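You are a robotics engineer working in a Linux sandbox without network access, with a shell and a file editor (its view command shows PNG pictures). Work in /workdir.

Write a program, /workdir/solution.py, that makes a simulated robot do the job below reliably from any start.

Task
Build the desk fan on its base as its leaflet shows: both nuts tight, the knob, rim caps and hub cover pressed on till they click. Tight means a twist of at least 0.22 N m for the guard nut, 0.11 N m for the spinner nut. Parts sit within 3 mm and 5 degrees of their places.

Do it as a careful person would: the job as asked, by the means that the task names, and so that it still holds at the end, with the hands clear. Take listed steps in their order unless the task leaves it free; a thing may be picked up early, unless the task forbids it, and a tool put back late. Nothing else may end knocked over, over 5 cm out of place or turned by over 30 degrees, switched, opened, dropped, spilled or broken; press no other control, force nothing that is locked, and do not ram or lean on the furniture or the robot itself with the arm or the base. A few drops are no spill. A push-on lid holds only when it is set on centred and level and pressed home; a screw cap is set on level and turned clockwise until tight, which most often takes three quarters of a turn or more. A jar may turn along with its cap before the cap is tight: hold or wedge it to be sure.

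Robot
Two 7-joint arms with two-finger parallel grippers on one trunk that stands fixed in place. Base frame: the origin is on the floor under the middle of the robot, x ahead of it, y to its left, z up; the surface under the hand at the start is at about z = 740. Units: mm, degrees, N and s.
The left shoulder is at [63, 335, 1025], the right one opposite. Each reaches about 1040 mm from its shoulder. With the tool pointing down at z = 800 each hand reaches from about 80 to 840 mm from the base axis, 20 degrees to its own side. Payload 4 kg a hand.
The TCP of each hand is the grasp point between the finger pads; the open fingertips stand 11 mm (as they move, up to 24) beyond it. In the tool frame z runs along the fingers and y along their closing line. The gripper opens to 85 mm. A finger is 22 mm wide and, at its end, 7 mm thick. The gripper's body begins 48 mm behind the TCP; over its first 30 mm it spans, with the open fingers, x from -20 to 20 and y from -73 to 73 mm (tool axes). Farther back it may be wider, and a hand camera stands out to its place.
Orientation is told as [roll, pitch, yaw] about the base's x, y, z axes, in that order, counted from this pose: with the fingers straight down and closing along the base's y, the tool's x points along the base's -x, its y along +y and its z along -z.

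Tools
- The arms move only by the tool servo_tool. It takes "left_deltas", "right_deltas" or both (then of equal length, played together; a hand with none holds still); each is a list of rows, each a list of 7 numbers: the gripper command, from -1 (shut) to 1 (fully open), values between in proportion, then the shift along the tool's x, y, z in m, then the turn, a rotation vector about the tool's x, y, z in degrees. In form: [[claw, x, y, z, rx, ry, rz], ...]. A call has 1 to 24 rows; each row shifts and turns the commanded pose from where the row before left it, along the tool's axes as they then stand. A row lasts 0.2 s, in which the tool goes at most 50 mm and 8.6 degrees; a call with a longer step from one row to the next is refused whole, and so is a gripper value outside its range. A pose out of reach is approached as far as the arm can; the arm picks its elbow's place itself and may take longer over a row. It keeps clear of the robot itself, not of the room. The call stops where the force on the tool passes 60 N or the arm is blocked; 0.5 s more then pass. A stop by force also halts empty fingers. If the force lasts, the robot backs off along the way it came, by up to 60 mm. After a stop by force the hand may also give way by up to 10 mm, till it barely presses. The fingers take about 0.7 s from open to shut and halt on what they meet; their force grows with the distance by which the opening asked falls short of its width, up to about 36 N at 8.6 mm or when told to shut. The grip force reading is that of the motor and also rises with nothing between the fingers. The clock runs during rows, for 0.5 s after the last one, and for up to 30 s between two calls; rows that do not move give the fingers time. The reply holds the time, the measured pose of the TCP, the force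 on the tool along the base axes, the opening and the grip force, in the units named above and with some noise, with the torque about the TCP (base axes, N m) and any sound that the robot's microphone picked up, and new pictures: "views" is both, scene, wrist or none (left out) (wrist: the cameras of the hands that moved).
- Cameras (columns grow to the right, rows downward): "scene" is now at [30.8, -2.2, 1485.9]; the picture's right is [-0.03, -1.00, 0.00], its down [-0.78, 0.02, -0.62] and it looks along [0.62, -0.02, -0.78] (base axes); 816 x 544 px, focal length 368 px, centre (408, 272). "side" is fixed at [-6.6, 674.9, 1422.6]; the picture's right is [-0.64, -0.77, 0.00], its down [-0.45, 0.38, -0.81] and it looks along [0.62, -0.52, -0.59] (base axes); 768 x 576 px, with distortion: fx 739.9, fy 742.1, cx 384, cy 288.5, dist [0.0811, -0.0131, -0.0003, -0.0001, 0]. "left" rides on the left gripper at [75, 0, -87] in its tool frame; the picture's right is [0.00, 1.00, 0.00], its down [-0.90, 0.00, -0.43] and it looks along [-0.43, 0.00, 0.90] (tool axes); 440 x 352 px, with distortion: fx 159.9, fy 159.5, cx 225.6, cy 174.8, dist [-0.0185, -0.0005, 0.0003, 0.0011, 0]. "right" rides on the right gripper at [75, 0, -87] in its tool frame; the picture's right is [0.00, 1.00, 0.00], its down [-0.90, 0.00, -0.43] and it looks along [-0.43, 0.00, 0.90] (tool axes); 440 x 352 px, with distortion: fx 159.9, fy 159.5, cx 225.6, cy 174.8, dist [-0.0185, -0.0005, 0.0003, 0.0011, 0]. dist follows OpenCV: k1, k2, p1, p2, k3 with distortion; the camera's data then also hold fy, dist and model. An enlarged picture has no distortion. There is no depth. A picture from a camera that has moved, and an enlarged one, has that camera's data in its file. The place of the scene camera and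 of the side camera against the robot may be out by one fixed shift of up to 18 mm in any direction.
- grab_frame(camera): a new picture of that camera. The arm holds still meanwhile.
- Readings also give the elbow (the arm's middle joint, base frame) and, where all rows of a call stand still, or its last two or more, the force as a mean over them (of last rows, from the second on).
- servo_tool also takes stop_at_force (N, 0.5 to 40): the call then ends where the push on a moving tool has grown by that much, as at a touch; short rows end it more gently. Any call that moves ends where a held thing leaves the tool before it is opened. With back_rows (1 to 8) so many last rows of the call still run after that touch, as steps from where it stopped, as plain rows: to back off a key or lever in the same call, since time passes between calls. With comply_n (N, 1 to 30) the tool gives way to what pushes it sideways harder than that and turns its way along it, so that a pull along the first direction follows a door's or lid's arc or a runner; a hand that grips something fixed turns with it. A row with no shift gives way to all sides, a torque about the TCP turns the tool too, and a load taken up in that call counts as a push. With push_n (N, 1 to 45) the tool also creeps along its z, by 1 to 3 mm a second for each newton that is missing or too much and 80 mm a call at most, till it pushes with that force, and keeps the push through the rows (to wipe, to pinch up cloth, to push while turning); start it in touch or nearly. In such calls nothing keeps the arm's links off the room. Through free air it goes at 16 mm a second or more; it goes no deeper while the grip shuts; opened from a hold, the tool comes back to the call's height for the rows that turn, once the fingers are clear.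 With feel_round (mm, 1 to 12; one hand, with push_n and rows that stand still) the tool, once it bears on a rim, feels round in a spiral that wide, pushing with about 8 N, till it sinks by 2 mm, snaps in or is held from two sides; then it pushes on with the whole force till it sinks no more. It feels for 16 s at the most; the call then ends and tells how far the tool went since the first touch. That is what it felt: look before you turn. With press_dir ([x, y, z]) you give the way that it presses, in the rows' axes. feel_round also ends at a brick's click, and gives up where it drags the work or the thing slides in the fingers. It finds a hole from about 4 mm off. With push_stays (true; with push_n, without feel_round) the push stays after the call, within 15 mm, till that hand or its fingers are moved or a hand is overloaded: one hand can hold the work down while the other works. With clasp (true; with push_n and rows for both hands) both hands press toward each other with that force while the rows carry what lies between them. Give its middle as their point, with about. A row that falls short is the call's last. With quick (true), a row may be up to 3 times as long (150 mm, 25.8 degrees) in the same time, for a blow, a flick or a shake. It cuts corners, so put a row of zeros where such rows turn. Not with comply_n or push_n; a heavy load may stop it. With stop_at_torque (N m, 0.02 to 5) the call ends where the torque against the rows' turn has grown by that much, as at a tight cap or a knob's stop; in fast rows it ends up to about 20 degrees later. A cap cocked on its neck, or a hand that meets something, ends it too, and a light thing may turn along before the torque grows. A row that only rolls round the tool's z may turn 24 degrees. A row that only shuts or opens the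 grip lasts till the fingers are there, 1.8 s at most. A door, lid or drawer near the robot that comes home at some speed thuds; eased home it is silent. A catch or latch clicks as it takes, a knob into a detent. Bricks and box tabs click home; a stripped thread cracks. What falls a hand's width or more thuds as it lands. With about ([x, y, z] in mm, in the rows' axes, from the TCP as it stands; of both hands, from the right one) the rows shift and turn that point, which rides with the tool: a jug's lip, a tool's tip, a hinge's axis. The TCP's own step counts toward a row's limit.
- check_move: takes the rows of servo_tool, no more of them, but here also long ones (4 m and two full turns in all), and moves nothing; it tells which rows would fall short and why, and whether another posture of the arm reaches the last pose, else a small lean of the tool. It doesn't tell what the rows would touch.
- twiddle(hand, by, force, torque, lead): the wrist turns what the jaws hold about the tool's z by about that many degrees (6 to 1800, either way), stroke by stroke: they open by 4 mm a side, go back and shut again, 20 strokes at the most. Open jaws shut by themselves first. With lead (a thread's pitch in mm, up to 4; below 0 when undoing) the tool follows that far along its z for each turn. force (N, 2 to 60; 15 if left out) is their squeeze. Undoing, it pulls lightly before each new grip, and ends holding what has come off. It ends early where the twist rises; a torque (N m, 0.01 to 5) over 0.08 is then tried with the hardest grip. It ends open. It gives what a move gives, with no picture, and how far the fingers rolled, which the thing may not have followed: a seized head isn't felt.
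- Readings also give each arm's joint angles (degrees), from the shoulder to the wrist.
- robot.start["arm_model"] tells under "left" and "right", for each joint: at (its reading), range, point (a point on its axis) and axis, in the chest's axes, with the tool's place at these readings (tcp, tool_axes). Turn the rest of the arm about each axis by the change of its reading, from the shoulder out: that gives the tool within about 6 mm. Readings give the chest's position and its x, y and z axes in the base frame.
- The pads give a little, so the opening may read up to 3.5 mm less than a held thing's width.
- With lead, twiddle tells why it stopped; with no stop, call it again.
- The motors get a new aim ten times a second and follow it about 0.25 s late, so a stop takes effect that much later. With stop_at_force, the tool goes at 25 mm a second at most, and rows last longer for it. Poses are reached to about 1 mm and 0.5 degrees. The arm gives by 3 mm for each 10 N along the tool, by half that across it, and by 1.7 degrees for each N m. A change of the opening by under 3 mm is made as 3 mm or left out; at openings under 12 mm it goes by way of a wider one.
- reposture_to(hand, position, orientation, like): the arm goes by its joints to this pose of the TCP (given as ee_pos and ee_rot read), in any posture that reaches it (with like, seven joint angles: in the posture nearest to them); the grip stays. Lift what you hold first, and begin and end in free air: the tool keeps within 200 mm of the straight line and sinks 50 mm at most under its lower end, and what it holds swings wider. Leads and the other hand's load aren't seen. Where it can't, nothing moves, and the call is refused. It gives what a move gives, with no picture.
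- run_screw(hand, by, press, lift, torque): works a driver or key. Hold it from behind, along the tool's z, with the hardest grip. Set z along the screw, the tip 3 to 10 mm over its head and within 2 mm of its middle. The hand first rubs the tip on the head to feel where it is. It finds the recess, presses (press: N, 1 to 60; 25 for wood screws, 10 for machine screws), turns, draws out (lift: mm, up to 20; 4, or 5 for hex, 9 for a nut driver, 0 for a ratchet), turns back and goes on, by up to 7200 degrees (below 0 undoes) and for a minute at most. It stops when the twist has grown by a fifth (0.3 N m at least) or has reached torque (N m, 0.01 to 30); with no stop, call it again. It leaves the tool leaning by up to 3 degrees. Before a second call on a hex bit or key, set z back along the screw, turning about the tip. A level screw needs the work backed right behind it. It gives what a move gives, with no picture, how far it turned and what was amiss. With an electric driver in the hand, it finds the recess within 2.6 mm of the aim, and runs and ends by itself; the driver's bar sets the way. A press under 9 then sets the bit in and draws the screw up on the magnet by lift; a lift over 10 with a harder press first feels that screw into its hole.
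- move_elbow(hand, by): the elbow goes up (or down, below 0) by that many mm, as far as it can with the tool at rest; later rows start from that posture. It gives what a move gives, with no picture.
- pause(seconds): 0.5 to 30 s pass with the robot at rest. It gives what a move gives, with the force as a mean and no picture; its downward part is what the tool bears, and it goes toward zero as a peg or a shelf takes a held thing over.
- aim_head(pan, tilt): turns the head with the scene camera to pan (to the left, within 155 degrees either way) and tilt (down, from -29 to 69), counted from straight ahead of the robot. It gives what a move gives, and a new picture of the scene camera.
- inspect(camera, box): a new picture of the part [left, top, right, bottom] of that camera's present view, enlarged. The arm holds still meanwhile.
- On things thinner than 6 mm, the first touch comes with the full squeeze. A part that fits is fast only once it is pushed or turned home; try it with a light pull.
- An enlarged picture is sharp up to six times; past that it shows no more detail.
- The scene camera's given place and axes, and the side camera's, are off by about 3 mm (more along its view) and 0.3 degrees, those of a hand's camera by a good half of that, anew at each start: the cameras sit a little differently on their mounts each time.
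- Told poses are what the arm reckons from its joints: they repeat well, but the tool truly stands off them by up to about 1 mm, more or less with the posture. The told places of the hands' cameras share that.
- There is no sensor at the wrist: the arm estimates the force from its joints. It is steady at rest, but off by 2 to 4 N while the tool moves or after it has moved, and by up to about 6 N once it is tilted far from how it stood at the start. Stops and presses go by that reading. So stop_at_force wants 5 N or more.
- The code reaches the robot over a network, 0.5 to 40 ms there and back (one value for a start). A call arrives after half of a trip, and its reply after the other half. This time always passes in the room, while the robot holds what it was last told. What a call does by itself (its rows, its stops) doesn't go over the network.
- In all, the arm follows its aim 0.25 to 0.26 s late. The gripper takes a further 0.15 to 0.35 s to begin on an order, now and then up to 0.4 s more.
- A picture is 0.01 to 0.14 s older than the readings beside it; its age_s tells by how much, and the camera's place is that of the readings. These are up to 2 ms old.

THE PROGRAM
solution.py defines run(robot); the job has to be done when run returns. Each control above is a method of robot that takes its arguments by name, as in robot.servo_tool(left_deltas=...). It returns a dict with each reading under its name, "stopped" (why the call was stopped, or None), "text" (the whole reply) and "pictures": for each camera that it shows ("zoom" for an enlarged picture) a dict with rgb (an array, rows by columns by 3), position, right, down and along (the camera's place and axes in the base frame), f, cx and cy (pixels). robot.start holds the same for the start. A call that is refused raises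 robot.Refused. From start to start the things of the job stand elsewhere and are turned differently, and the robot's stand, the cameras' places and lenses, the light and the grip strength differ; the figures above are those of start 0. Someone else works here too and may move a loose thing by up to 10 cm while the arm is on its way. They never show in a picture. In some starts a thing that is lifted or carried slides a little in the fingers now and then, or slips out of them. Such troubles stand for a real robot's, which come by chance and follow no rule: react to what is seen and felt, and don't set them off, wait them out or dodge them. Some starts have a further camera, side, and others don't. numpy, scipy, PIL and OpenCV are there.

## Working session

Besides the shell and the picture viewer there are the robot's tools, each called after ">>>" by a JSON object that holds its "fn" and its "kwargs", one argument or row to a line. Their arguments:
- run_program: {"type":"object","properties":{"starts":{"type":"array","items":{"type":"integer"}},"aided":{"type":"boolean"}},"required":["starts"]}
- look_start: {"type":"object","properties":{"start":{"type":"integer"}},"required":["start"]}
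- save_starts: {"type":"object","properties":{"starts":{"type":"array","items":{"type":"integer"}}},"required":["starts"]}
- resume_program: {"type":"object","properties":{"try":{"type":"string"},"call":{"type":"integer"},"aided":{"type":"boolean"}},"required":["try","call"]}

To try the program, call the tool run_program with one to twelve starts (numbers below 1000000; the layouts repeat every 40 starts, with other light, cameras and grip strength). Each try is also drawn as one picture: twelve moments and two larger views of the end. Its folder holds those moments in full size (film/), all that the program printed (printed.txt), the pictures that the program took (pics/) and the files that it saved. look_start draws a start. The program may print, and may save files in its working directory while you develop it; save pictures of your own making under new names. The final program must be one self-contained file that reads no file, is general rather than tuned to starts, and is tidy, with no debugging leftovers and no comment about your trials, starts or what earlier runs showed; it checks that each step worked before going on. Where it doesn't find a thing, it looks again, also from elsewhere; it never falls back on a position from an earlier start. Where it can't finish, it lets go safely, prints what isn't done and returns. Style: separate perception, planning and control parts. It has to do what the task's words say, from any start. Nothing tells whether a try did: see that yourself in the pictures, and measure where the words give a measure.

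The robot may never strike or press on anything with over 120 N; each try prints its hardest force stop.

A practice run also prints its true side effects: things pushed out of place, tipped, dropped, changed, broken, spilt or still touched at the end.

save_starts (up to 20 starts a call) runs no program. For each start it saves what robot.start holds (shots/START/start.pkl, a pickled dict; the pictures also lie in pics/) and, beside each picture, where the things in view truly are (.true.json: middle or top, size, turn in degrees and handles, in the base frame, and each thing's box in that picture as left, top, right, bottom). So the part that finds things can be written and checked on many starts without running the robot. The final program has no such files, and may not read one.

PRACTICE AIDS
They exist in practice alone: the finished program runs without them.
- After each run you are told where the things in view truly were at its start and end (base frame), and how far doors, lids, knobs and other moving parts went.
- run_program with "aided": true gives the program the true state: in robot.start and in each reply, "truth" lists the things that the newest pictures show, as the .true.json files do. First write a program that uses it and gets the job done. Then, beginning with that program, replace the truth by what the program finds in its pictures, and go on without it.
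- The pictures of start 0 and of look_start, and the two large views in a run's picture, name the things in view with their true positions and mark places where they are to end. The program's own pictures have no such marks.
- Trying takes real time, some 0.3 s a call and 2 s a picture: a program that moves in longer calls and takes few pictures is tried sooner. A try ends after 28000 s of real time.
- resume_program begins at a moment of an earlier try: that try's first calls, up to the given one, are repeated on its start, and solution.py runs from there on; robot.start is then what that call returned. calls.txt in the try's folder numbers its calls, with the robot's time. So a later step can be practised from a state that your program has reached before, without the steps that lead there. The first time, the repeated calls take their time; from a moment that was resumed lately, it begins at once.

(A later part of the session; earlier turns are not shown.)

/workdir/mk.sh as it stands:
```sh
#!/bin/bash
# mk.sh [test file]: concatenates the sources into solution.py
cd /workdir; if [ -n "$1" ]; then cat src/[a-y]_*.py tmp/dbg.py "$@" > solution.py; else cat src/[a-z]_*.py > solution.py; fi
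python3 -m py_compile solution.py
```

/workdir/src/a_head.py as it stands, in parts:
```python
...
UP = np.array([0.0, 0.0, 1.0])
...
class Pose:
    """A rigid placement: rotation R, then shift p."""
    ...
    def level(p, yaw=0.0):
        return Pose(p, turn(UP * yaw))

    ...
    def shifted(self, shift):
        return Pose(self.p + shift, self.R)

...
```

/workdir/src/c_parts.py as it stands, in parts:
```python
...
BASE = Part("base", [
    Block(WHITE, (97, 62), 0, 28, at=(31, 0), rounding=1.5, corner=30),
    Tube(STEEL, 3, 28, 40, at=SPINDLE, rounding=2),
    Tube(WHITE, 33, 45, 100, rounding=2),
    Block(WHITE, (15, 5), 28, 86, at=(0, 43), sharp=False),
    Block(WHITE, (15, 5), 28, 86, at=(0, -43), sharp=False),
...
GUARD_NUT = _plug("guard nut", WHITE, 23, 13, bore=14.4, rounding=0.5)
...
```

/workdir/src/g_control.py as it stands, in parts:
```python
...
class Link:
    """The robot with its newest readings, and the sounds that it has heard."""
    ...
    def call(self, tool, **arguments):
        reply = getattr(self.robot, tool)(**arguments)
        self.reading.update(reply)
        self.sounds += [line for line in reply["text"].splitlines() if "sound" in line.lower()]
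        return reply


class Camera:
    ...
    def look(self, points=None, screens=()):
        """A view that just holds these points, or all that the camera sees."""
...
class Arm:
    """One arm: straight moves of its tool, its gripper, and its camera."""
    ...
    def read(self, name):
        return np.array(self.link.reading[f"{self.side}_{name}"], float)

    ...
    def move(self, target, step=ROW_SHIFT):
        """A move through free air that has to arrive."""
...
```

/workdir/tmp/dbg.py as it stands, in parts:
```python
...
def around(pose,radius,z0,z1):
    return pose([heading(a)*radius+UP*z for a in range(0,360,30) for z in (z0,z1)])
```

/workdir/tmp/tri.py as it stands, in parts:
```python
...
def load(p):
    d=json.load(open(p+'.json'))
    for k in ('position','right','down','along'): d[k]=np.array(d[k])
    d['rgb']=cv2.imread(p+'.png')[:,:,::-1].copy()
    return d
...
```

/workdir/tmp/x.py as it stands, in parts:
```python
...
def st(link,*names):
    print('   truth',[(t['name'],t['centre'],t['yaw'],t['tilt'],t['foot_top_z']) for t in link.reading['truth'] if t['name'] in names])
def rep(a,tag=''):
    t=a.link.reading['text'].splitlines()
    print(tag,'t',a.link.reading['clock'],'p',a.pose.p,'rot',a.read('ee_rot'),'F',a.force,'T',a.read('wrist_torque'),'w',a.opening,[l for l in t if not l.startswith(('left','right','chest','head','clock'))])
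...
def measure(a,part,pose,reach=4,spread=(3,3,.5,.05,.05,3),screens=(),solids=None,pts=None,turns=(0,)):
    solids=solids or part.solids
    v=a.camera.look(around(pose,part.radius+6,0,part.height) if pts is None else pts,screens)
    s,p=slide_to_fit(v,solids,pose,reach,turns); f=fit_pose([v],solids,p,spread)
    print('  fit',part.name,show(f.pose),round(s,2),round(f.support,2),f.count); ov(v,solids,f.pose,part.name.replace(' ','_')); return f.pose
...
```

```bash
cd /workdir && cat src/d_fit.py src/g_control.py
```

```text
# ============================================================================
# Perception, fine: fitting a part's outline to the edges in pictures
# ============================================================================

BLUENESS = np.array([0, 0, 1, 1, -1, 0, 0])      # sign of blue minus red, by tone


def camera_pose(picture):
    u, _, vt = np.linalg.svd(np.stack([picture[k] for k in ("right", "down", "along")], 1))
    return Pose(picture["position"], u @ vt)


class View:
    """An undistorted picture, its camera, and the things that may hide a part in it."""

    def __init__(self, picture, mount, gains, screens=()):
        self.told = camera_pose(picture)
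        self.pose = self.told @ mount
        self.f = picture["f"]
        self.centre = np.array([picture["cx"], picture["cy"]]) - 0.5
        self.rgb = cv2.GaussianBlur(picture["rgb"].astype(np.float32), (0, 0), 0.8)
        self.rgb *= np.float32(gains)
        self.size = np.array(self.rgb.shape[1::-1])
        self.screens = list(screens)
        self.cues = np.dstack([self.rgb.mean(2), self.rgb[..., 2] - self.rgb[..., 0]])

    def project(self, points):
        local = (points - self.pose.p) @ self.pose.R
        return local[..., :2] / np.maximum(local[..., 2:], 1.0) * self.f + self.centre

    def rays(self, pixels):
        flat = (pixels - self.centre) / self.f
        return unit(np.c_[flat, np.ones(len(flat))] @ self.pose.R.T)

    def shows(self, pixels, margin=0):
        return ((pixels >= margin) & (pixels < self.size - 1 - margin)).all(-1)

    def mm_per_pixel(self, point):
        return max((point - self.pose.p) @ self.pose.R[:, 2], 30.0) / self.f

    def sample(self, image, pixels):
        pixels = pixels.astype(np.float32)
        return cv2.remap(image, pixels[..., 0], pixels[..., 1], cv2.INTER_LINEAR,
                         borderMode=cv2.BORDER_REPLICATE)

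    def first_hit(self, pixels, things):
        """Distance to, and tone of, the nearest solid seen at each pixel."""
        rays = self.rays(pixels)
        depth, tone = np.full(len(rays), np.inf), np.full(len(rays), NOTHING)
        for solids, pose in things:
            eye, local = pose.inverse()(self.pose.p), rays @ pose.R
            for solid in solids:
                distance = solid.hit(eye, local)
                nearer = distance < depth
                depth[nearer], tone[nearer] = distance[nearer], solid.tone
        return depth, tone


class Outline:
    """The edge points of a part that a view should show, with the contrast across each."""

    def __init__(self, view, solids, pose, spacing=4.0):
        scale = view.mm_per_pixel(pose.p)
        eye = pose.inverse()(view.pose.p)
        points, outward = [], []
        for solid in solids:
            if solid.sharp:
                for p, along, out, rounding in solid.outline(eye, scale * spacing):
                    across = unit(np.cross(along, p - eye))
                    across *= np.where((across * out).sum(1) < 0, -1, 1)[:, None]
                    points.append(p + rounding * across)
                    outward.append(across)
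        points, outward = np.concatenate(points), np.concatenate(outward)
        pixels = view.project(pose(points))
        inside = view.shows(pixels, 3)
        points, outward, pixels = points[inside], outward[inside], pixels[inside]
        normals = unit(view.project(pose(points + 0.1 * outward)) - pixels)

        things = [(solids, pose)] + view.screens
        distance = np.linalg.norm(points - eye, axis=1)
        inner_depth, inner_tone = view.first_hit(pixels - 1.5 * normals, things)
        gap = max(1.5, 0.7 / scale)
        outer_depth, outer_tone = view.first_hit(pixels + gap * normals, things)
        sign = np.sign(BLUENESS[outer_tone] - BLUENESS[inner_tone])
        seen = ((inner_depth > distance - 8) & (inner_depth < distance + 8)
                & (outer_depth > distance - 2) & (inner_tone != HAND) & (outer_tone != HAND))
        stands_out = (outer_depth > distance + 4) & ((inner_tone != NAVY) | (outer_tone != NAVY))
        keep = seen & ((inner_tone != outer_tone) | stands_out)
        self.view, self.points, self.normals = view, points[keep], normals[keep]
        self.sign = sign[keep]

    def _contrast(self, pixels, offsets, width):
        """The relative step across each edge, at several offsets along its normal."""
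        spots = pixels[:, None] + offsets[None, :, None] * self.normals[:, None]
        step = width * self.normals[:, None]
        outer = self.view.sample(self.view.cues, spots + step)
        inner = self.view.sample(self.view.cues, spots - step)
        level = (outer[..., 0] + inner[..., 0]).mean(1, keepdims=True) / 2 + 20
        change = (outer - inner) / level[..., None]
        sign = self.sign[:, None]
        return np.where(sign != 0, sign * change[..., 1], np.abs(change[..., 0]))

    def score(self, pose, width=2.0):
        """How well the picture bears this pose out, from 0 to 1."""
        if not len(self.points):
            return 0.0
        contrast = self._contrast(self.view.project(pose(self.points)), np.zeros(1), width)
        return float(np.clip(contrast / 0.25, -0.5, 1).mean())

    def find(self, pose, reach):
        """Offsets to the nearest strong edges along the normals, and which were found."""
        offsets = np.arange(-reach, reach + 0.01, 0.5)
        contrast = self._contrast(self.view.project(pose(self.points)), offsets, 1.2)
        best = (contrast * (1 - 0.4 * (offsets / reach) ** 2)).argmax(1)
        rows = np.arange(len(best))
        best = np.clip(best, 1, len(offsets) - 2)
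        a, b, c = (contrast[rows, best + k] for k in (-1, 0, 1))
        found = (b > 0.05) & (b >= a - 0.02) & (b >= c - 0.02)
        fraction = np.clip(0.5 * (a - c) / np.minimum(a - 2 * b + c, -1e-6), -1, 1)
        return offsets[best] + 0.5 * fraction, np.where(found, np.minimum(b / 0.2, 1), 0)

    def slopes(self, pose):
        """How each edge moves along its normal, in pixels, as its point moves in the room."""
        view = self.view
        local = (pose(self.points) - view.pose.p) @ view.pose.R
        flat = local[:, :2] / local[:, 2:]
        slope = np.c_[self.normals, -(self.normals * flat).sum(1)] * view.f / local[:, 2:]
        return slope @ view.pose.R.T


class Fit:
    """A part's measured pose; support is the share of its outline found in place."""

    def __init__(self, pose, support, count):
        self.pose, self.support, self.count = pose, support, count


def slide_to_fit(view, solids, pose, reach, turns=(0.0,)):
    """The best of many level shifts of up to reach, and of the given turns, of a pose."""
    scale = view.mm_per_pixel(pose.p)
    pitch = max(2.5 * scale, reach / 12)
    steps = np.arange(-reach, reach + 1e-6, pitch)
    shifts = np.array([(x, y, 0) for x in steps for y in steps if np.hypot(x, y) <= reach + pitch])
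    best = (-1.0, pose)
    for angle in turns:
        turned = Pose(pose.p, pose.R @ turn(UP * angle))
        outline = Outline(view, solids, turned, spacing=8)
        if len(outline.points) < 8:
            continue
        spots = view.project(turned(outline.points)[:, None] + shifts)
        step = max(2.0, 0.7 * pitch / scale) * outline.normals[:, None]
        outer, inner = view.sample(view.cues, spots + step), view.sample(view.cues, spots - step)
        change = (outer - inner) / ((outer[..., :1] + inner[..., :1]) / 2 + 20)
        sign = outline.sign[:, None]
        contrast = np.where(sign != 0, sign * change[..., 1], 0.7 * np.abs(change[..., 0]))
        scores = np.clip(contrast / 0.4, -0.5, 1).mean(0)
        if scores.max() > best[0]:
            best = (float(scores.max()), turned.shifted(shifts[scores.argmax()]))
    return best


def _weighted_edges(outline, pose, reach):
    """Offsets and weights of an outline's edges; a view counts as about 30 free points."""
    offsets, strength = outline.find(pose, reach)
    weights = strength / (1 + (offsets / (0.4 * reach)) ** 2) ** 2
    return offsets, weights * min(1.0, 30 / max(weights.sum(), 1e-6)) / 0.5 ** 2


def fit_pose(views, solids, pose, spread, reaches=(7, 5, 4, 3, 2.5, 2.5)):
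    """Refines a pose. spread: how far it may be off in x, y, z and about these axes."""
    start, stiffness = pose, 1 / np.square(spread)
    for index, reach in enumerate(reaches):
        if index % 2 == 0:
            outlines = [Outline(view, solids, pose) for view in views]
            outlines = [o for o in outlines if len(o.points)]
        moved = np.r_[pose.p - start.p, rotvec_of(pose.R @ start.R.T)]
        matrix, vector = np.diag(stiffness), -stiffness * moved
        for outline in outlines:
            offsets, weights = _weighted_edges(outline, pose, reach)
            slope = outline.slopes(pose)
            rows = np.c_[slope, np.radians(np.cross(outline.points @ pose.R.T, slope))]
            matrix += rows.T @ (rows * weights[:, None])
            vector += rows.T @ (weights * offsets)
        pose = pose.nudged(np.linalg.solve(matrix, vector))
    hits = [(np.abs(offsets) < 1.5) & (strength > 0)
            for offsets, strength in (o.find(pose, 3) for o in outlines)]
    hits = np.concatenate(hits) if hits else np.zeros(0)
    return Fit(pose, float(hits.mean()) if len(hits) else 0.0, len(hits))


def fit_mount(views, solids, pose, reaches=(9, 7, 5, 4, 3, 2.5, 2.5)):
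    """How a hand's camera truly sits, from views of one upright part from several sides."""
    stiffness = 1 / np.square([50, 50, 0.3, 0.02, 0.02, 10, 1.5, 1.5, 1.5, 0.15, 0.15, 0.15])
    start, mount = pose, np.zeros(6)
    for reach in reaches:
        moved = np.r_[pose.p - start.p, rotvec_of(pose.R @ start.R.T), mount]
        matrix, vector = np.diag(stiffness), -stiffness * moved
        for view in views:
            view.pose = view.told @ Pose().nudged(mount)
            outline = Outline(view, solids, pose)
            if not len(outline.points):
                continue
            offsets, weights = _weighted_edges(outline, pose, reach)
            slope, points = outline.slopes(pose), pose(outline.points)
            rows = np.c_[slope, np.radians(np.cross(points - pose.p, slope)), -slope @ view.told.R,
                         -np.radians(np.cross(points - view.pose.p, slope)) @ view.told.R]
            matrix += 0.1 * rows.T @ (rows * weights[:, None])
            vector += 0.1 * rows.T @ (weights * offsets)
        step = np.linalg.solve(matrix, vector)
        pose, mount = pose.nudged(step[:6]), mount + step[6:]
    return Pose().nudged(mount), pose


# ============================================================================
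# Control: the robot's tools behind a small interface
# ============================================================================

ROW_SHIFT, ROW_TURN, ROW_ROLL, MAX_ROWS = 45.0, 8.0, 22.0, 24


class Trouble(Exception):
    """A step did not go as it should."""


def tool_pose(point, yaw, lean=0.0):
    """Fingers down, turned by yaw, then leant about their closing line."""
    return Pose(point, turn(UP * yaw) @ turn([0, lean, 0]) @ FINGERS_DOWN)


def yaw_and_tilt(tool):
    """Splits the tool's attitude into a yaw and a following turn about a level axis."""
    axis = np.cross(-UP, tool.R[:, 2])
    tilt = unit(axis) * np.degrees(np.arctan2(np.linalg.norm(axis), -tool.R[2, 2]))
    return bearing((turn(-tilt) @ tool.R @ FINGERS_DOWN)[:, 0]), tilt


class Link:
    """The robot with its newest readings, and the sounds that it has heard."""

    def __init__(self, robot):
        self.robot, self.reading, self.sounds = robot, dict(robot.start), []

    def call(self, tool, **arguments):
        reply = getattr(self.robot, tool)(**arguments)
        self.reading.update(reply)
        self.sounds += [line for line in reply["text"].splitlines() if "sound" in line.lower()]
        return reply


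class Camera:
    """One camera: takes enlarged pictures of places in the room."""

    def __init__(self, link, name):
        self.link, self.name = link, name
        self.whole = link.robot.start["pictures"][name]
        self.mount = Pose()
        self.gains = np.ones(3)

    def pose(self):
        return camera_pose(self.whole)

    def screens(self):
        return []

    def look(self, points=None, screens=()):
        """A view that just holds these points, or all that the camera sees."""
        size = np.array(self.whole["rgb"].shape[1::-1])
        low, high = np.zeros(2), size.astype(float)
        if points is not None:
            local = self.pose().inverse()(points)
            pixels = (local[:, :2] / np.maximum(local[:, 2:], 10) * self.whole["f"]
                      + [self.whole["cx"], self.whole["cy"]])
            pixels = np.clip(pixels, 0, size)
            span = size * np.clip((np.ptp(pixels, axis=0) / size).max(), 1 / 6, 1)
            low = np.clip((pixels.min(0) + pixels.max(0) - span) / 2, 0, size - span)
            high = low + span
        box = [int(round(v)) for v in (*low, *high)]
        picture = self.link.call("inspect", camera=self.name, box=box)["pictures"]["zoom"]
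        return View(picture, self.mount, self.gains, self.screens() + list(screens))


class HandCamera(Camera):

    def __init__(self, link, arm):
        super().__init__(link, arm.side)
        self.arm = arm
        self.in_tool = arm.pose.inverse() @ camera_pose(self.whole)

    def pose(self):
        return self.arm.pose @ self.in_tool

    def screens(self):
        return [(hand_solids(self.arm.opening), self.arm.pose)]


class Arm:
    """One arm: straight moves of its tool, its gripper, and its camera."""

    def __init__(self, link, side):
        self.link, self.side = link, side
        model = link.robot.start["arm_model"][side]
        self.shoulder = np.array(link.reading["chest position"]) + model["point"][1]
        self.wrist_sense = -np.sign(np.dot(model["axis"][6], model["tool_axes"][2]))
        self.claw = 1.0
        self.aim = self.pose
        self.camera = HandCamera(link, self)

    def read(self, name):
        return np.array(self.link.reading[f"{self.side}_{name}"], float)

    @property
    def pose(self):
        attitude = Rotation.from_euler("xyz", self.read("ee_rot"), degrees=True).as_matrix()
        return Pose(self.read("ee_pos"), attitude @ FINGERS_DOWN)

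    @property
    def opening(self):
        return float(self.read("gripper_width"))

    @property
    def force(self):
        return self.read("wrist_force")

    def _yaw_change(self, target):
        """The way round to the target's yaw that keeps the last joint within its range."""
        change = wrap(yaw_and_tilt(target)[0] - yaw_and_tilt(self.aim)[0])
        swing = wrap(bearing(target.p - self.shoulder) - bearing(self.aim.p - self.shoulder))
        if abs(change) < 10 and abs(swing) < 10:
            return change
        wrist = self.read("joint angles")[6]
        return min((change - 360, change, change + 360),
                   key=lambda c: abs(wrist + self.wrist_sense * (c - swing)))

    def rows_to(self, target, step=ROW_SHIFT):
        start = self.aim
        (yaw, tilt), (_, end_tilt) = yaw_and_tilt(start), yaw_and_tilt(target)
        change = self._yaw_change(target)
        count = int(np.ceil(max(np.linalg.norm(target.p - start.p) / step, 1e-3,
                                (abs(change) + np.linalg.norm(end_tilt - tilt)) / ROW_TURN)))
        rows, before = [], start
        for share in np.arange(1, count + 1) / count:
            pose = Pose(start.p + share * (target.p - start.p),
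                        turn(tilt + share * (end_tilt - tilt)) @ turn(UP * (yaw + share * change))
                        @ FINGERS_DOWN)
            change_in_tool = before.inverse() @ pose
            rows.append([self.claw, *(change_in_tool.p / 1000), *rotvec_of(change_in_tool.R)])
            before = pose
        return rows

    def play(self, rows, **options):
        """Runs rows; gives the reason for a stop, or None."""
        for first in range(0, len(rows), MAX_ROWS):
            batch = [[float(v) for v in row] for row in rows[first:first + MAX_ROWS]]
            reply = self.link.call("servo_tool", **{f"{self.side}_deltas": batch}, **options)
            for row in batch:
                self.aim = self.aim @ Pose(1000 * np.array(row[1:4]), turn(row[4:]))
            if reply["stopped"] or options.keys() & {"push_n", "comply_n"}:
                self.aim = self.pose
            if reply["stopped"]:
                return reply["stopped"]
        return None

    def still(self, count=1):
        return [[self.claw, 0, 0, 0, 0, 0, 0]] * count

    def move(self, target, step=ROW_SHIFT):
        """A move through free air that has to arrive."""
        for _ in range(3):
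            stopped = self.play(self.rows_to(target, step) + self.still())
            miss = self.pose.inverse() @ target
            if stopped:
                raise Trouble(f"the {self.side} arm was stopped: {stopped}")
            if np.linalg.norm(miss.p) < 2.0 and np.linalg.norm(rotvec_of(miss.R)) < 1.2:
                return
            self.aim = self.pose
        raise Trouble(f"the {self.side} arm does not reach {target.p.round()}")

    def feel(self, target, force=6.0, step=3.0):
        """Moves toward the target till something is touched; tells whether it was."""
        return self.play(self.rows_to(target, step), stop_at_force=force) is not None

    def grip(self, opening):
        self.claw = float(np.clip(opening / 42.5 - 1, -1, 1))
        self.play(self.still())
```

```bash
cd /workdir && cat tmp/dbg.py tmp/x.py tmp/e7.py tmp/mont.py
```

```text
def overlay(view, solids, pose, name=None, scale=1.5):
    o=Outline(view,solids,pose)
    im=cv2.resize((255*np.clip(view.rgb[:,:,::-1]/255.,0,1)**0.7).astype(np.uint8),None,fx=scale,fy=scale,interpolation=cv2.INTER_CUBIC)
    if len(o.points):
        off,st=o.find(pose,3)
        for u,d,s in zip(view.project(pose(o.points)),off,st):
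            cv2.circle(im,tuple(np.round(((u+.5)*scale-.5)*16).astype(int)),14,(0,255,0) if s>0 and abs(d)<1.5 else (0,0,255),-1,cv2.LINE_AA,4)
    if name: cv2.imwrite(name+'.png',im)
    return im
def show(p): return f"{p.p.round(2)} yaw {p.yaw:.2f} tilt {p.tilt:.2f}"
def truth(link,name):
    return [t for t in link.reading['truth'] if t['name']==name]
def around(pose,radius,z0,z1):
    return pose([heading(a)*radius+UP*z for a in range(0,360,30) for z in (z0,z1)])
np.set_printoptions(suppress=True)
N=[0]
def ov(v,solids,pose,tag):
    N[0]+=1; overlay(v,solids,pose,f'o{N[0]:02d}_{tag}')
def tpose(link,name,k=0):
    t=truth(link,name)[k]
    if 'base' in name:
        yaw=t['yaw']-90; return Pose.level(np.r_[t['centre'][:2],740]-31*heading(yaw),yaw)
    p=np.r_[t['centre'][:2],t['foot_top_z'][0]]
    if 'prop' in name: p=p-8*heading(t['yaw'])
    return Pose.level(p,t['yaw'])
def st(link,*names):
    print('   truth',[(t['name'],t['centre'],t['yaw'],t['tilt'],t['foot_top_z']) for t in link.reading['truth'] if t['name'] in names])
def rep(a,tag=''):
    t=a.link.reading['text'].splitlines()
    print(tag,'t',a.link.reading['clock'],'p',a.pose.p,'rot',a.read('ee_rot'),'F',a.force,'T',a.read('wrist_torque'),'w',a.opening,[l for l in t if not l.startswith(('left','right','chest','head','clock'))])
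def travel(a,tool,z=950):
    if a.aim.p[2]<z-1: a.move(a.aim.shifted(UP*(z-a.aim.p[2])))
    a.move(Pose([tool.p[0],tool.p[1],max(z,tool.p[2])],tool.R))
    if tool.p[2]<z: a.move(tool)
def measure(a,part,pose,reach=4,spread=(3,3,.5,.05,.05,3),screens=(),solids=None,pts=None,turns=(0,)):
    solids=solids or part.solids
    v=a.camera.look(around(pose,part.radius+6,0,part.height) if pts is None else pts,screens)
    s,p=slide_to_fit(v,solids,pose,reach,turns); f=fit_pose([v],solids,p,spread)
    print('  fit',part.name,show(f.pose),round(s,2),round(f.support,2),f.count); ov(v,solids,f.pose,part.name.replace(' ','_')); return f.pose
def pick(a,part,pose,yaw,foot=2.5,width=None):
    width=width or 2*part.radius
    travel(a,tool_pose(pose.p+UP*(part.height+50),yaw))
    pose=measure(a,part,pose)
    a.grip(width+14)
    a.move(tool_pose(pose.p+UP*(foot+fingertip(width)),yaw),step=15)
    a.grip(0); rep(a,'gripped')
    g=a.pose.inverse()@pose
    a.move(a.aim.shifted(UP*50),step=15)
    return inhand(a,part,g)
def inhand(a,part,g):
    p=measure(a,part,a.pose@g,2,(2,2,.7,2,2,2))
    g2=a.pose.inverse()@p; print('  grasp',g.p.round(2),'->',g2.p.round(2),rotvec_of(g2.R@g.R.T).round(2)); return g2
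def tool_for(seat,g,yaw):
    t=seat@g.inverse(); d=wrap(yaw-yaw_and_tilt(t)[0]); return Pose(seat.p,turn(UP*d)@seat.R)@g.inverse()
def calibrate(a,base,yaws):
    views=[]
    for y in yaws:
        travel(a,tool_pose(base.p*[1,1,0]+UP*945,y))
        views.append(a.camera.look(around(base,45,100,150)))
        views.append(a.camera.look(base([[x,y,z] for x in (-66,128) for y in (-62,62) for z in (0,28)])))
    s,b=slide_to_fit(views[0],BASE.solids,base,5)
    a.camera.mount,b=fit_mount(views,BASE.solids,b); print('mount',a.camera.mount.p.round(2),rotvec_of(a.camera.mount.R).round(2),show(b)); return b
def run(robot):
    link=Link(robot); L=Arm(link,'left'); R=Arm(link,'right')
    base=tpose(link,'desk fan base'); knob=tpose(link,'fan speed knob'); pg=tpose(link,'pegged fan guard'); gn=tpose(link,'guard nut')
    R.move(tool_pose([350,-450,1050],-110))
    L.move(tool_pose([500,250,1000],60))
    base=calibrate(L,base,(20,110,200))
    L.grip(50); travel(L,tool_pose(base.p+UP*128.5,110)); L.grip(0); a0=L.aim
    L.move(a0.shifted(UP*8),step=4); sh=np.array([480-base.p[0],-20,0]); L.move(a0.shifted(sh+UP*8),step=15); L.move(a0.shifted(sh),step=3); L.grip(50); base=base.shifted(sh)
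    L.move(L.aim.shifted(UP*80))
    base=measure(L,BASE,base,pts=base([[x,y,z] for x in (-66,128) for y in (-62,62) for z in (0,28)]))
    # knob
    g=pick(L,KNOB,knob,60)
    yaw=base.yaw+180+20
    seat=base@Pose(SPINDLE+UP*40)
    travel(L,tool_for(seat.shifted(UP*30),g,yaw))
    g=inhand(L,KNOB,g)
    b2=measure(L,BASE,base,1,screens=[(KNOB.solids,L.pose@g)],pts=around(seat,40,-12,0))
    L.move(tool_for(seat.shifted(UP*3),g,yaw),step=10); rep(L,'above'); print((L.pose@g).p-seat.p)
    for F in (6,10,20,30):
        s=L.play(L.rows_to(tool_for(seat.shifted(-UP*15),g,yaw),1.5),stop_at_force=F); rep(L,f'push{F}'); print('  knob z',base.inverse()((L.pose@g).p).round(1)); st(link,'fan speed knob')
        if link.sounds: break
    L.grip(45); L.move(L.aim.shifted(UP*50)); measure(L,KNOB,seat.shifted(-UP*11),3,(3,3,3,1,1,1)); st(link,'fan speed knob','desk fan base')
    # guard
    travel(L,tool_pose(pg.p+UP*130,90)); pg=measure(L,REAR_GUARD,pg,turns=(-2,0,2))
    d=pg.yaw+90*round((90-pg.yaw)/90)
    yaw=d
    L.grip(24); L.move(tool_pose(pg.p+heading(d+90)*79.3+UP*(80),yaw)); L.move(tool_pose(pg.p+heading(d+90)*79.3+UP*(21+24.4),yaw),step=10)
    L.grip(0); rep(L,'gripped'); g=L.pose.inverse()@pg
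    L.move(L.aim.shifted(UP*60),step=15); rep(L,'lifted'); g=inhand(L,REAR_GUARD,g); st(link,'pegged fan guard')
    seat=base@Pose(UP*100)
    def tf(seat):
        k=round((yaw-yaw_and_tilt(seat@g.inverse())[0])/90); return seat@Pose.level((0,0,0),90*k)@g.inverse()
    travel(L,tf(seat.shifted(UP*70)),960); g=inhand(L,REAR_GUARD,g)
    L.move(tf(seat.shifted(UP*25)),step=12);
    g=inhand(L,REAR_GUARD,g); b2=measure(L,BASE,base,1,screens=[(REAR_GUARD.solids,L.pose@g)],pts=around(seat,40,0,40))
    L.move(tf(seat.shifted(UP*6)),step=8); rep(L,'above'); print(show(seat.inverse()@L.pose@g))
    L.play(L.rows_to(tf(seat.shifted(-UP*4)),1),stop_at_force=5); rep(L,'down'); print(show(seat.inverse()@L.pose@g))
    L.grip(24); L.move(L.aim.shifted(UP*60),step=15); p=measure(L,REAR_GUARD,seat,2,(2,2,3,2,2,3)); print(show(seat.inverse()@p)); st(link,'pegged fan guard','desk fan base')
    # nut
    g=pick(L,GUARD_NUT,gn,90)
    seat=base@Pose(UP*118)
    travel(L,tool_for(seat.shifted(UP*50),g,90),960); g=inhand(L,GUARD_NUT,g)
    L.move(tool_for(seat.shifted(UP*3),g,90),step=12); rep(L,'above'); print((L.pose@g).p-seat.p)
    L.play(L.rows_to(tool_for(seat.shifted(-UP*16),g,90),1.5),stop_at_force=6); rep(L,'down'); print(base.inverse()((L.pose@g).p).round(1)); L.camera.look(around(seat,40,-12,10)); st(link,'guard nut')
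import cv2, numpy as np, sys
def montage(files, out, cols=3, scale=1.0, labels=None):
    ims=[]
    for i,f in enumerate(files):
        im=cv2.imread(f) if isinstance(f,str) else f.copy()
        im=cv2.resize(im,None,fx=scale,fy=scale,interpolation=cv2.INTER_AREA if scale<1 else cv2.INTER_CUBIC)
        cv2.putText(im,str(labels[i]) if labels else (f[-22:] if isinstance(f,str) else str(i)),(4,16),0,0.5,(0,255,255),1)
        ims.append(im)
    h=max(i.shape[0] for i in ims); w=max(i.shape[1] for i in ims)
    rows=(len(ims)+cols-1)//cols
    M=np.zeros((rows*h,cols*w,3),np.uint8)
    for k,im in enumerate(ims):
        M[(k//cols)*h:(k//cols)*h+im.shape[0],(k%cols)*w:(k%cols)*w+im.shape[1]]=im
    cv2.imwrite(out,M)
if __name__=="__main__":
    montage(sys.argv[4:],sys.argv[1],int(sys.argv[2]),float(sys.argv[3]))
```

View /workdir/start0/pics/000_scene.png

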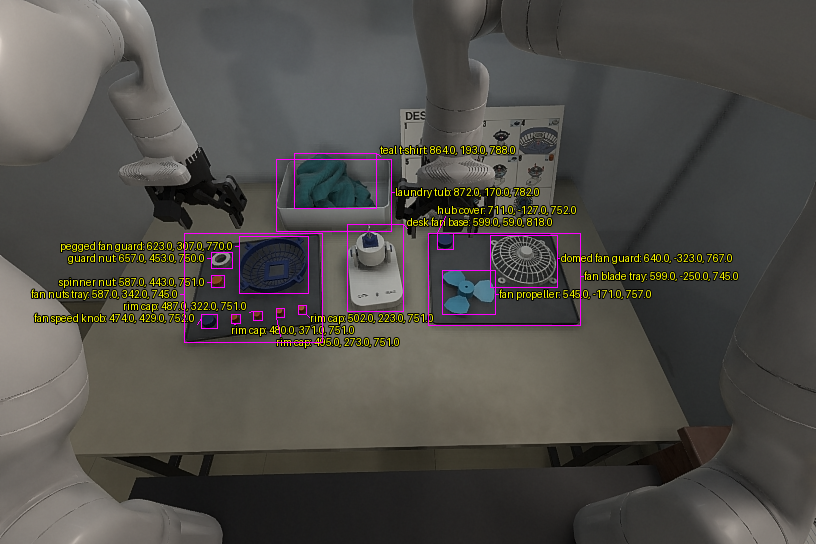

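```bash
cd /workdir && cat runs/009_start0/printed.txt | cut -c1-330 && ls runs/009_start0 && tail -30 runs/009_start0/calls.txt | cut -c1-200
```

```text
mount [-0.64 -0.67  0.29] [-0.04 -0.04 -0.01] [629.82  63.85 740.02] yaw -171.49 tilt 0.01
  fit base [479.24  42.37 740.28] yaw -171.50 tilt 0.06 0.49 0.91 387
  fit knob [473.92 428.92 745.61] yaw 108.29 tilt 0.01 0.58 0.74 175
gripped t 56.5 p [473.9 430.3 771.1] rot [ 0.2 -0.2 59.8] F [ 1.6 -0.3  1.2] T [0.08 0.28 0.11] w 27.6 []
  fit knob [473.18 428.48 796.13] yaw 108.59 tilt 1.57 0.59 0.91 105
  grasp [ 1.27 -0.8  25.48] -> [ 1.5  -0.08 24.96] [-0.07 -1.56 -0.2 ]
  fit knob [375.58  27.33 809.71] yaw 76.69 tilt 1.47 0.37 0.83 106
  grasp [ 1.5  -0.08 24.96] -> [ 0.94  0.08 25.72] [ 0.93 -1.15  0.2 ]
  fit base [480.07  42.97 740.28] yaw -171.83 tilt 0.06 0.35 0.84 70
above t 66.2 p [377.4  27.8 808.7] rot [ 1.2  2.4 28.2] F [ 1.  -0.6  0.8] T [0.18 0.31 0.02] w 27.6 []
[0.39714462 0.58967849 2.66461778]
push6 t 68.7 p [377.4  27.6 796.8] rot [ 1.2  2.4 28.2] F [ 1.4 -0.4  2.5] T [-0.01  0.25  0.18] w 27.6 ["stopped in row 10 (left hand): the force on the tool changed by as much as was asked; the commanded pose now lies on the row's line, as far along as the tool got"]
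  knob z [105.   -0.3  30.8]
   truth [('fan speed knob', [376.0, 27.0, 778.0], 81.0, 3, [769.0, 787.0])]
push10 t 70.4 p [377.5  27.6 796.7] rot [ 1.2  2.4 28.5] F [ 0.7 -0.3  3.2] T [0.16 0.16 0.21] w 27.6 ["stopped in row 4 (left hand): the force on the tool changed by as much as was asked; the commanded pose now lies on the row's line, as far along as the tool got"]
  knob z [104.9  -0.3  30.7]
   truth [('fan speed knob', [376.0, 27.0, 778.0], 81.0, 3, [769.0, 787.0])]
push20 t 71.7 p [377.2  27.4 796.3] rot [ 1.2  2.2 28.5] F [-1.4  2.  14.7] T [0.26 0.18 0.21] w 27.6 []
  knob z [105.2  -0.2  30.3]
   truth [('fan speed knob', [376.0, 27.0, 777.0], 81.0, 3, [768.0, 786.0])]
push30 t 72.5 p [377.2  27.4 796.3] rot [ 1.2  2.2 28.5] F [-1.4  2.1 14.6] T [0.24 0.17 0.2 ] w 27.6 []
  knob z [105.2  -0.2  30.3]
   truth [('fan speed knob', [376.0, 27.0, 777.0], 81.0, 3, [768.0, 786.0])]
  fit knob [375.09  27.5  770.09] yaw -171.51 tilt 1.54 0.44 0.72 165
   truth [('desk fan base', [449.0, 38.0, 818.0], -82.0, 0, [740.0, 897.0]), ('fan speed knob', [376.0, 27.0, 777.0], 81.0, 0, [769.0, 785.0])]
  fit pegged guard [622.81 306.92 745.99] yaw -81.36 tilt 0.02 0.54 0.95 1024
gripped t 86.3 p [543.7 296.  791.1] rot [ 0.1 -0.3 98.9] F [ 1.3 -0.8  2.2] T [0.05 0.3  0.14] w 4.7 []
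lifted t 87.9 p [544.1 295.9 851.5] rot [ 0.2 -0.2 99. ] F [-0.4 -0.4 -1.9] T [-0.03 -0.05  0.06] w 4.7 []
  fit pegged guard [621.23 308.28 806.6 ] yaw -79.92 tilt 0.82 0.5 0.89 495
  grasp [  1.69 -79.93  44.96] -> [ -0.   -78.27  44.63] [-0.63 -0.48 -1.34]
   truth [('pegged fan guard', [622.0, 308.0, 830.0], -80.0, 0, [804.0, 856.0])]
  fit pegged guard [479.42  43.47 909.63] yaw -81.29 tilt 0.12 0.56 0.87 494
  grasp [ -0.   -78.27  44.63] -> [ -0.32 -78.43  45.06] [-0.05  0.11 -0.23]
  fit pegged guard [478.74  43.28 864.9 ] yaw -81.28 tilt 0.15 0.55 0.86 499
  grasp [ -0.32 -78.43  45.06] -> [ -0.15 -78.32  45.08] [ 0.   -0.04 -0.01]
  fit base [479.68  41.88 739.86] yaw -173.26 tilt 0.07 0.28 0.47 133
above t 95.9 p [401.5  33.6 890.2] rot [-0.5  0.1 97.3] F [-0.4 -1.4  1.7] T [-0.04 -0.03  0.3 ] w 4.7 []
[-0.41 -1.2   5.52] yaw 90.12 tilt 0.05
down t 98.2 p [401.3  32.8 886.1] rot [-0.6  0.  97.3] F [ 0.5 -0.6  2. ] T [-0.17  0.01  0.17] w 4.7 ["stopped in row 9 (left hand): the force on the tool changed by as much as was asked; the commanded pose now lies on the row's line, as far along as the tool got"]
[-0.18 -0.51  1.56] yaw 90.12 tilt 0.17
  fit pegged guard [479.61  42.6  841.33] yaw -172.37 tilt 0.52 0.44 0.9 844
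[-0.3  -0.13  1.05] yaw -0.87 tilt 0.57
   truth [('desk fan base', [449.0, 38.0, 818.0], -82.0, 0, [740.0, 897.0]), ('pegged fan guard', [479.0, 42.0, 866.0], -83.0, 0, [840.0, 892.0])]
  fit guard nut [656.88 453.22 746.19] yaw -81.30 tilt 0.02 0.47 0.65 327
gripped t 111.9 p [656.9 453.  771. ] rot [-0.2  0.1 89.9] F [ 0.6 -0.3  1.9] T [0.1  0.36 0.31] w 45.6 []
  fit guard nut [657.07 453.24 795.68] yaw -81.20 tilt 0.47 0.55 0.72 298
  grasp [-0.27  0.11 24.81] -> [-0.39 -0.08 25.22] [-0.23  0.39 -0.1 ]
  fit guard nut [480.03  42.95 907.62] yaw -81.10 tilt 0.12 0.58 0.75 306
  grasp [-0.39 -0.08 25.22] -> [ 0.04 -0.41 24.88] [-0.06 -0.23  0.01]
above t 120.4 p [478.7  42.4 885.1] rot [-0.5 -0.2 90. ] F [1.  0.6 1.8] T [-0.1   0.16  0.33] w 45.6 []
[-0.01823276  0.01620705  1.9367038 ]
down t 122.8 p [479.5  42.2 877.3] rot [-0.6 -0.1 90. ] F [ 0.9 -0.2  2.4] T [-0.23  0.15  0.31] w 45.3 ["stopped in row 9 (left hand): the force on the tool changed by as much as was asked; the commanded pose now lies on the row's line, as far along as the tool got"]
[ -0.8   0.3 112.1]
   truth [('guard nut', [479.0, 43.0, 857.0], -81.0, 0, [850.0, 863.0])]
calls.txt
film
film.png
o01_base.png
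o02_knob.png
o03_knob.png
o04_knob.png
o05_base.png
o06_knob.png
o07_pegged_guard.png
o08_pegged_guard.png
o09_pegged_guard.png
o10_pegged_guard.png
o11_base.png
o12_pegged_guard.png
o13_guard_nut.png
o14_guard_nut.png
o15_guard_nut.png
pics
printed.txt
solution.py
65 87.9 s inspect
66 89.4 s servo_tool
67 91.7 s servo_tool
68 92.6 s servo_tool
69 92.6 s inspect
70 94.3 s servo_tool
71 94.3 s inspect
72 94.5 s inspect
73 95.9 s servo_tool
74 98.2 s servo_tool
75 99.3 s servo_tool
76 100.8 s servo_tool
77 100.9 s inspect
78 102.0 s servo_tool
79 105.0 s servo_tool
80 106.0 s servo_tool
81 107.5 s servo_tool
82 107.6 s inspect
83 109.0 s servo_tool
84 110.3 s servo_tool
85 111.9 s servo_tool
86 113.5 s servo_tool
87 113.5 s inspect
88 115.1 s servo_tool
89 117.8 s servo_tool
90 118.8 s servo_tool
91 118.8 s inspect
92 120.4 s servo_tool
93 122.8 s servo_tool
94 122.9 s inspect
```

```bash
cd /workdir && cat >> tmp/x.py <<'EOF'
class Shim:
    """for resumed runs: merges the saved start with the resumed reply"""
    def __init__(s,robot,n):
        import pickle
        s._r=robot; s.start=pickle.load(open(f'/workdir/shots/{n}/start.pkl','rb')); s.first=dict(s.start); s.now=robot.start
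    def __getattr__(s,k): return getattr(s._r,k)
def resumed(robot,n):
    sh=Shim(robot,n); link=Link(sh); L=Arm(link,'left'); R=Arm(link,'right')
    link.reading.update(robot.start); link.call('pause',seconds=0.5)
    for a in (L,R):
        a.aim=a.pose; a.claw=-1.0 if a.read('grip_force')>10 else min(1.0,a.opening/42.5-1)
    return link,L,R
EOF
cat > tmp/e8.py <<'EOF'
def run(robot):
    print(list(robot.start.keys()))
    link,L,R=resumed(robot,0)
    print(link.reading['text'])
    seat=Pose.level((479.5,42.5,840),-171.5)
    for k in range(5):
        r=link.call('twiddle',hand='left',by=360,force=15,torque=0.3,lead=2.0); rep(L,'twiddle'); print([k for k in r.keys() if not k.startswith(('left','right'))], r['stopped'])
        L.camera.look(around(seat,40,-12,10)); st(link,'guard nut','pegged fan guard','desk fan base')
        if r['stopped']: break
EOF
./mk.sh tmp/x.py tmp/e8.py
```

```text
(no output)
```

>>> {"fn": "resume_program", "kwargs": {
  "try": "009_start0",
  "call": 94,
  "aided": true
}}

```text
start 0: the program ran to its end; ended at 298 s after 11 calls; force stops 0; side effects: none; picture: runs/010_start0/film.png
truly, at the start (base frame, mm): desk fan base middle [599.0, 59.0, 818.0], turned -82.0 degrees; pegged fan guard middle [623.0, 307.0, 770.0], turned -82.0 degrees; fan propeller middle [545.0, -171.0, 757.0], turned -91.0 degrees; domed fan guard middle [640.0, -323.0, 767.0], turned -91.0 degrees; guard nut middle [657.0, 453.0, 750.0], turned -82.0 degrees; spinner nut middle [587.0, 443.0, 751.0], turned -82.0 degrees; rim cap middle [480.0, 371.0, 751.0], turned -82.0 degrees; rim cap middle [487.0, 322.0, 751.0], turned -82.0 degrees; rim cap middle [495.0, 273.0, 751.0], turned -82.0 degrees; rim cap middle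 [502.0, 223.0, 751.0], turned -82.0 degrees; hub cover middle [711.0, -127.0, 752.0], turned -105.0 degrees; fan speed knob middle [474.0, 429.0, 752.0], turned 113.0 degrees; fan nuts tray middle [587.0, 342.0, 745.0], turned -82.0 degrees; fan blade tray middle [599.0, -250.0, 745.0], turned -91.0 degrees; teal t-shirt middle [864.0, 193.0, 788.0], its own corners (two of the hem, then the upper outer ends) [[770.0, 184.0, 749.0], [874.0, 212.0, 746.0], [783.0, 64.0, 756.0], [795.0, 252.0, 745.0]], the middle of its top edge [974.0, 160.0, 749.0], 12% lying open; laundry tub middle [872.0, 170.0, 782.0], turned -90.0 degrees
truly, at the end (base frame, mm): desk fan base middle [449.0, 39.0, 818.0], turned -82.0 degrees; pegged fan guard middle [480.0, 44.0, 866.0], turned -83.0 degrees; fan propeller middle [545.0, -171.0, 757.0], turned -91.0 degrees; domed fan guard middle [640.0, -323.0, 767.0], turned -91.0 degrees; guard nut middle [480.0, 44.0, 852.0], turned -75.0 degrees; spinner nut middle [587.0, 443.0, 751.0], turned -82.0 degrees; rim cap middle [480.0, 371.0, 751.0], turned -82.0 degrees; rim cap middle [487.0, 322.0, 751.0], turned -82.0 degrees; rim cap middle [495.0, 273.0, 751.0], turned -82.0 degrees; rim cap middle [502.0, 223.0, 751.0], turned -82.0 degrees; hub cover middle [711.0, -127.0, 752.0], turned -105.0 degrees; fan speed knob middle [376.0, 29.0, 777.0], turned 81.0 degrees; fan blade tray middle [599.0, -250.0, 745.0], turned -91.0 degrees; fan nuts tray middle [587.0, 342.0, 745.0], turned -82.0 degrees; stock card middle [90.0, -567.0, 851.0], turned -176.0 degrees; teal t-shirt middle [864.0, 193.0, 788.0], its own corners (two of the hem, then the upper outer ends) [[770.0, 184.0, 749.0], [874.0, 212.0, 746.0], [783.0, 64.0, 756.0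], [795.0, 252.0, 745.0]], the middle of its top edge [974.0, 160.0, 749.0], 12% lying open
0, 1.0, 0.0], [0.0, 0.0, 1.0]]
head pan, tilt: [-1.5, 51.5]
twiddle t 157.0 p [479.1  43.1 875.9] rot [-1.5 -0.6 90.1] F [ 0.6 -0.9  1.2] T [0.12 0.1  0.1 ] w 67.3 ['fingers rolled: 360.0', 'strokes: 4']
['stopped', 'text', 'clock', 'chest position', 'chest axes', 'head pan, tilt', 'fingers rolled', 'strokes', 'truth', 'pictures'] None
   truth [('desk fan base', [449.0, 38.0, 818.0], -82.0, 0, [740.0, 897.0]), ('pegged fan guard', [479.0, 43.0, 866.0], -82.0, 0, [840.0, 892.0]), ('guard nut', [479.0, 43.0, 856.0], -79.0, 0, [849.0, 862.0])]
twiddle t 192.4 p [479.1  43.1 875.4] rot [-1.5 -0.4 89.9] F [ 0.6 -0.7  0.5] T [0.04 0.27 0.18] w 66.7 ['fingers rolled: 360.0', 'strokes: 4']
['stopped', 'text', 'clock', 'chest position', 'chest axes', 'head pan, tilt', 'fingers rolled', 'strokes', 'truth', 'pictures'] None
   truth [('desk fan base', [449.0, 38.0, 818.0], -82.0, 0, [740.0, 897.0]), ('pegged fan guard', [479.0, 42.0, 866.0], -82.0, 0, [840.0, 892.0]), ('guard nut', [479.0, 42.0, 855.0], -76.0, 0, [848.0, 861.0])]
twiddle t 227.6 p [479.   42.7 874.3] rot [-1.7 -0.3 89.9] F [-0.1 -0.6  2.4] T [0.18 0.07 0.2 ] w 66.7 ['fingers rolled: 360.0', 'strokes: 4']
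['stopped', 'text', 'clock', 'chest position', 'chest axes', 'head pan, tilt', 'fingers rolled', 'strokes', 'truth', 'pictures'] None
   truth [('desk fan base', [449.0, 38.0, 818.0], -82.0, 0, [740.0, 897.0]), ('pegged fan guard', [479.0, 43.0, 866.0], -82.0, 0, [840.0, 892.0]), ('guard nut', [479.0, 43.0, 854.0], -75.0, 0, [847.0, 860.0])]
twiddle t 262.6 p [479.   42.9 873.2] rot [-1.6 -0.7 89.9] F [ 0.2 -1.3  0.4] T [0.25 0.04 0.  ] w 66.7 ['fingers rolled: 360.0', 'strokes: 4']
['stopped', 'text', 'clock', 'chest position', 'chest axes', 'head pan, tilt', 'fingers rolled', 'strokes', 'truth', 'pictures'] None
   truth [('desk fan base', [448.0, 38.0, 818.0], -82.0, 0, [740.0, 897.0]), ('pegged fan guard', [479.0, 43.0, 866.0], -82.0, 0, [840.0, 892.0]), ('guard nut', [479.0, 43.0, 853.0], -75.0, 0, [846.0, 859.0])]
twiddle t 297.6 p [479.2  43.1 872.3] rot [-1.7 -0.3 90.2] F [0.6 0.1 1.2] T [-0.12  0.21  0.13] w 66.7 ['fingers rolled: 360.0', 'strokes: 4']
['stopped', 'text', 'clock', 'chest position', 'chest axes', 'head pan, tilt', 'fingers rolled', 'strokes', 'truth', 'pictures'] None
   truth [('desk fan base', [449.0, 39.0, 818.0], -82.0, 0, [740.0, 897.0]), ('pegged fan guard', [480.0, 44.0, 866.0], -83.0, 0, [840.0, 892.0]), ('guard nut', [480.0, 44.0, 852.0], -75.0, 0, [845.0, 858.0])]
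```

```bash
cd /workdir && head -5 runs/010_start0/printed.txt | cut -c1-600; tail -4 runs/010_start0/calls.txt; cat > tmp/e9.py <<'EOF'
def run(robot):
    link,L,R=resumed(robot,0)
    seat=Pose.level((479.5,42.5,840),-171.5)
    for k in range(3):
        r=link.call('twiddle',hand='left',by=720,force=15,torque=0.3,lead=1.0); rep(L,'twiddle'); print( r['stopped'])
        L.camera.look(around(seat,40,-12,10)); st(link,'guard nut','pegged fan guard','desk fan base')
        if r['stopped']: break
    r=link.call('twiddle',hand='left',by=90,force=15,torque=0.3,lead=1.0); rep(L,'twiddle again'); print( r['stopped'])
    L.camera.look(around(seat,40,-12,10)); st(link,'guard nut','pegged fan guard','desk fan base')
    L.aim=L.pose; L.claw=66/42.5-1
    L.move(L.aim.shifted(UP*80))
    p=measure(L,GUARD_NUT,seat.shifted(UP*4),2,(2,2,3,2,2,3),screens=[(BASE.solids,seat.shifted(-UP*100))]); st(link,'guard nut','pegged fan guard','desk fan base')
EOF
./mk.sh tmp/x.py tmp/e9.py
```

```text
['stopped', 'text', 'clock', 'left_ee_pos', 'left_ee_rot', 'left_wrist_force', 'left_wrist_torque', 'left_gripper_width', 'left_grip_force', 'left_joint angles', 'left_elbow', 'right_ee_pos', 'right_ee_rot', 'right_wrist_force', 'right_wrist_torque', 'right_gripper_width', 'right_grip_force', 'right_joint angles', 'right_elbow', 'chest position', 'chest axes', 'head pan, tilt', '3.55 times; it has an f, cx and cy of its own', 'truth', 'pictures', 'arm_model']
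clock: 123.9
left_ee_pos: [479.5, 42.1, 877.3]
left_ee_rot: [-0.6, -0.1, 90.0]
left_wrist_force: [1.0, 0.1, 1.6]
102 262.6 s twiddle
103 262.6 s inspect
104 297.6 s twiddle
105 297.6 s inspect
```

>>> {"fn": "resume_program", "kwargs": {
  "try": "010_start0",
  "call": 105,
  "aided": true
}}

```text
start 0: the program ran to its end; ended at 358 s after 7 calls; force stops 0; side effects: none; picture: runs/011_start0/film.png
truly, at the start (base frame, mm): desk fan base middle [599.0, 59.0, 818.0], turned -82.0 degrees; pegged fan guard middle [623.0, 307.0, 770.0], turned -82.0 degrees; fan propeller middle [545.0, -171.0, 757.0], turned -91.0 degrees; domed fan guard middle [640.0, -323.0, 767.0], turned -91.0 degrees; guard nut middle [657.0, 453.0, 750.0], turned -82.0 degrees; spinner nut middle [587.0, 443.0, 751.0], turned -82.0 degrees; rim cap middle [480.0, 371.0, 751.0], turned -82.0 degrees; rim cap middle [487.0, 322.0, 751.0], turned -82.0 degrees; rim cap middle [495.0, 273.0, 751.0], turned -82.0 degrees; rim cap middle [502.0, 223.0, 751.0], turned -82.0 degrees; hub cover middle [711.0, -127.0, 752.0], turned -105.0 degrees; fan speed knob middle [474.0, 429.0, 752.0], turned 113.0 degrees; fan nuts tray middle [587.0, 342.0, 745.0], turned -82.0 degrees; fan blade tray middle [599.0, -250.0, 745.0], turned -91.0 degrees; teal t-shirt middle [864.0, 193.0, 788.0], its own corners (two of the hem, then the upper outer ends) [[770.0, 184.0, 749.0], [874.0, 212.0, 746.0], [783.0, 64.0, 756.0], [795.0, 252.0, 745.0]], the middle of its top edge [974.0, 160.0, 749.0], 12% lying open; laundry tub middle [872.0, 170.0, 782.0], turned -90.0 degrees
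truly, at the end (base frame, mm): desk fan base middle [466.0, 71.0, 818.0], turned -155.0 degrees; pegged fan guard middle [479.0, 42.0, 866.0], turned -156.0 degrees; fan propeller middle [545.0, -171.0, 757.0], turned -91.0 degrees; domed fan guard middle [640.0, -323.0, 767.0], turned -91.0 degrees; guard nut middle [479.0, 42.0, 851.0], turned -156.0 degrees; spinner nut middle [589.0, 445.0, 751.0], turned -81.0 degrees; rim cap middle [481.0, 373.0, 751.0], turned -81.0 degrees; rim cap middle [488.0, 324.0, 751.0], turned -81.0 degrees; rim cap middle [496.0, 274.0, 751.0], turned -81.0 degrees; rim cap middle [503.0, 225.0, 751.0], turned -81.0 degrees; hub cover middle [711.0, -127.0, 752.0], turned -105.0 degrees; fan speed knob middle [435.0, 138.0, 777.0], turned 8.0 degrees; stock card middle [90.0, -567.0, 851.0], turned -176.0 degrees; fan blade tray middle [599.0, -250.0, 745.0], turned -91.0 degrees; fan nuts tray middle [589.0, 344.0, 745.0], turned -81.0 degrees; teal t-shirt middle [864.0, 193.0, 788.0], its own corners (two of the hem, then the upper outer ends) [[770.0, 184.0, 749.0], [874.0, 212.0, 746.0], [783.0, 64.0, 756.0], [795.0, 252.0, 745.0]], the middle of its top edge [974.0, 160.0, 749.0], 12% lying open
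twiddle t 340.2 p [479.4  44.  871.4] rot [-1.3 -0.7 89.1] F [ 0.3 -0.3  2.8] T [-0.11  0.17  0.05] w 66.7 ['fingers rolled: 343.0', 'strokes: 5', 'stopped: the twist at the wrist rose to the torque asked for']
the twist at the wrist rose to the torque asked for
   truth [('desk fan base', [449.0, 40.0, 818.0], -83.0, 0, [740.0, 897.0]), ('pegged fan guard', [480.0, 44.0, 866.0], -84.0, 0, [840.0, 892.0]), ('guard nut', [480.0, 44.0, 851.0], -77.0, 0, [844.0, 857.0])]
twiddle again t 356.4 p [479.1  42.8 871. ] rot [ 0.  -1.5  9.2] F [-0.2  0.1  0. ] T [-0.1   0.18  0.16] w 66.7 ['fingers rolled: 62.0', 'strokes: 3', 'stopped: the twist at the wrist rose to the torque asked for']
the twist at the wrist rose to the torque asked for
   truth [('desk fan base', [466.0, 71.0, 818.0], -155.0, 0, [740.0, 897.0]), ('pegged fan guard', [479.0, 42.0, 866.0], -156.0, 0, [840.0, 892.0]), ('guard nut', [479.0, 42.0, 851.0], -156.0, 0, [844.0, 857.0])]
  fit guard nut [478.15  43.81 846.35] yaw -171.56 tilt 1.46 0.51 0.74 273
   truth [('desk fan base', [466.0, 71.0, 818.0], -155.0, 0, [740.0, 897.0]), ('pegged fan guard', [479.0, 42.0, 866.0], -156.0, 0, [840.0, 892.0]), ('guard nut', [479.0, 42.0, 851.0], -156.0, 0, [844.0, 857.0])]
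```

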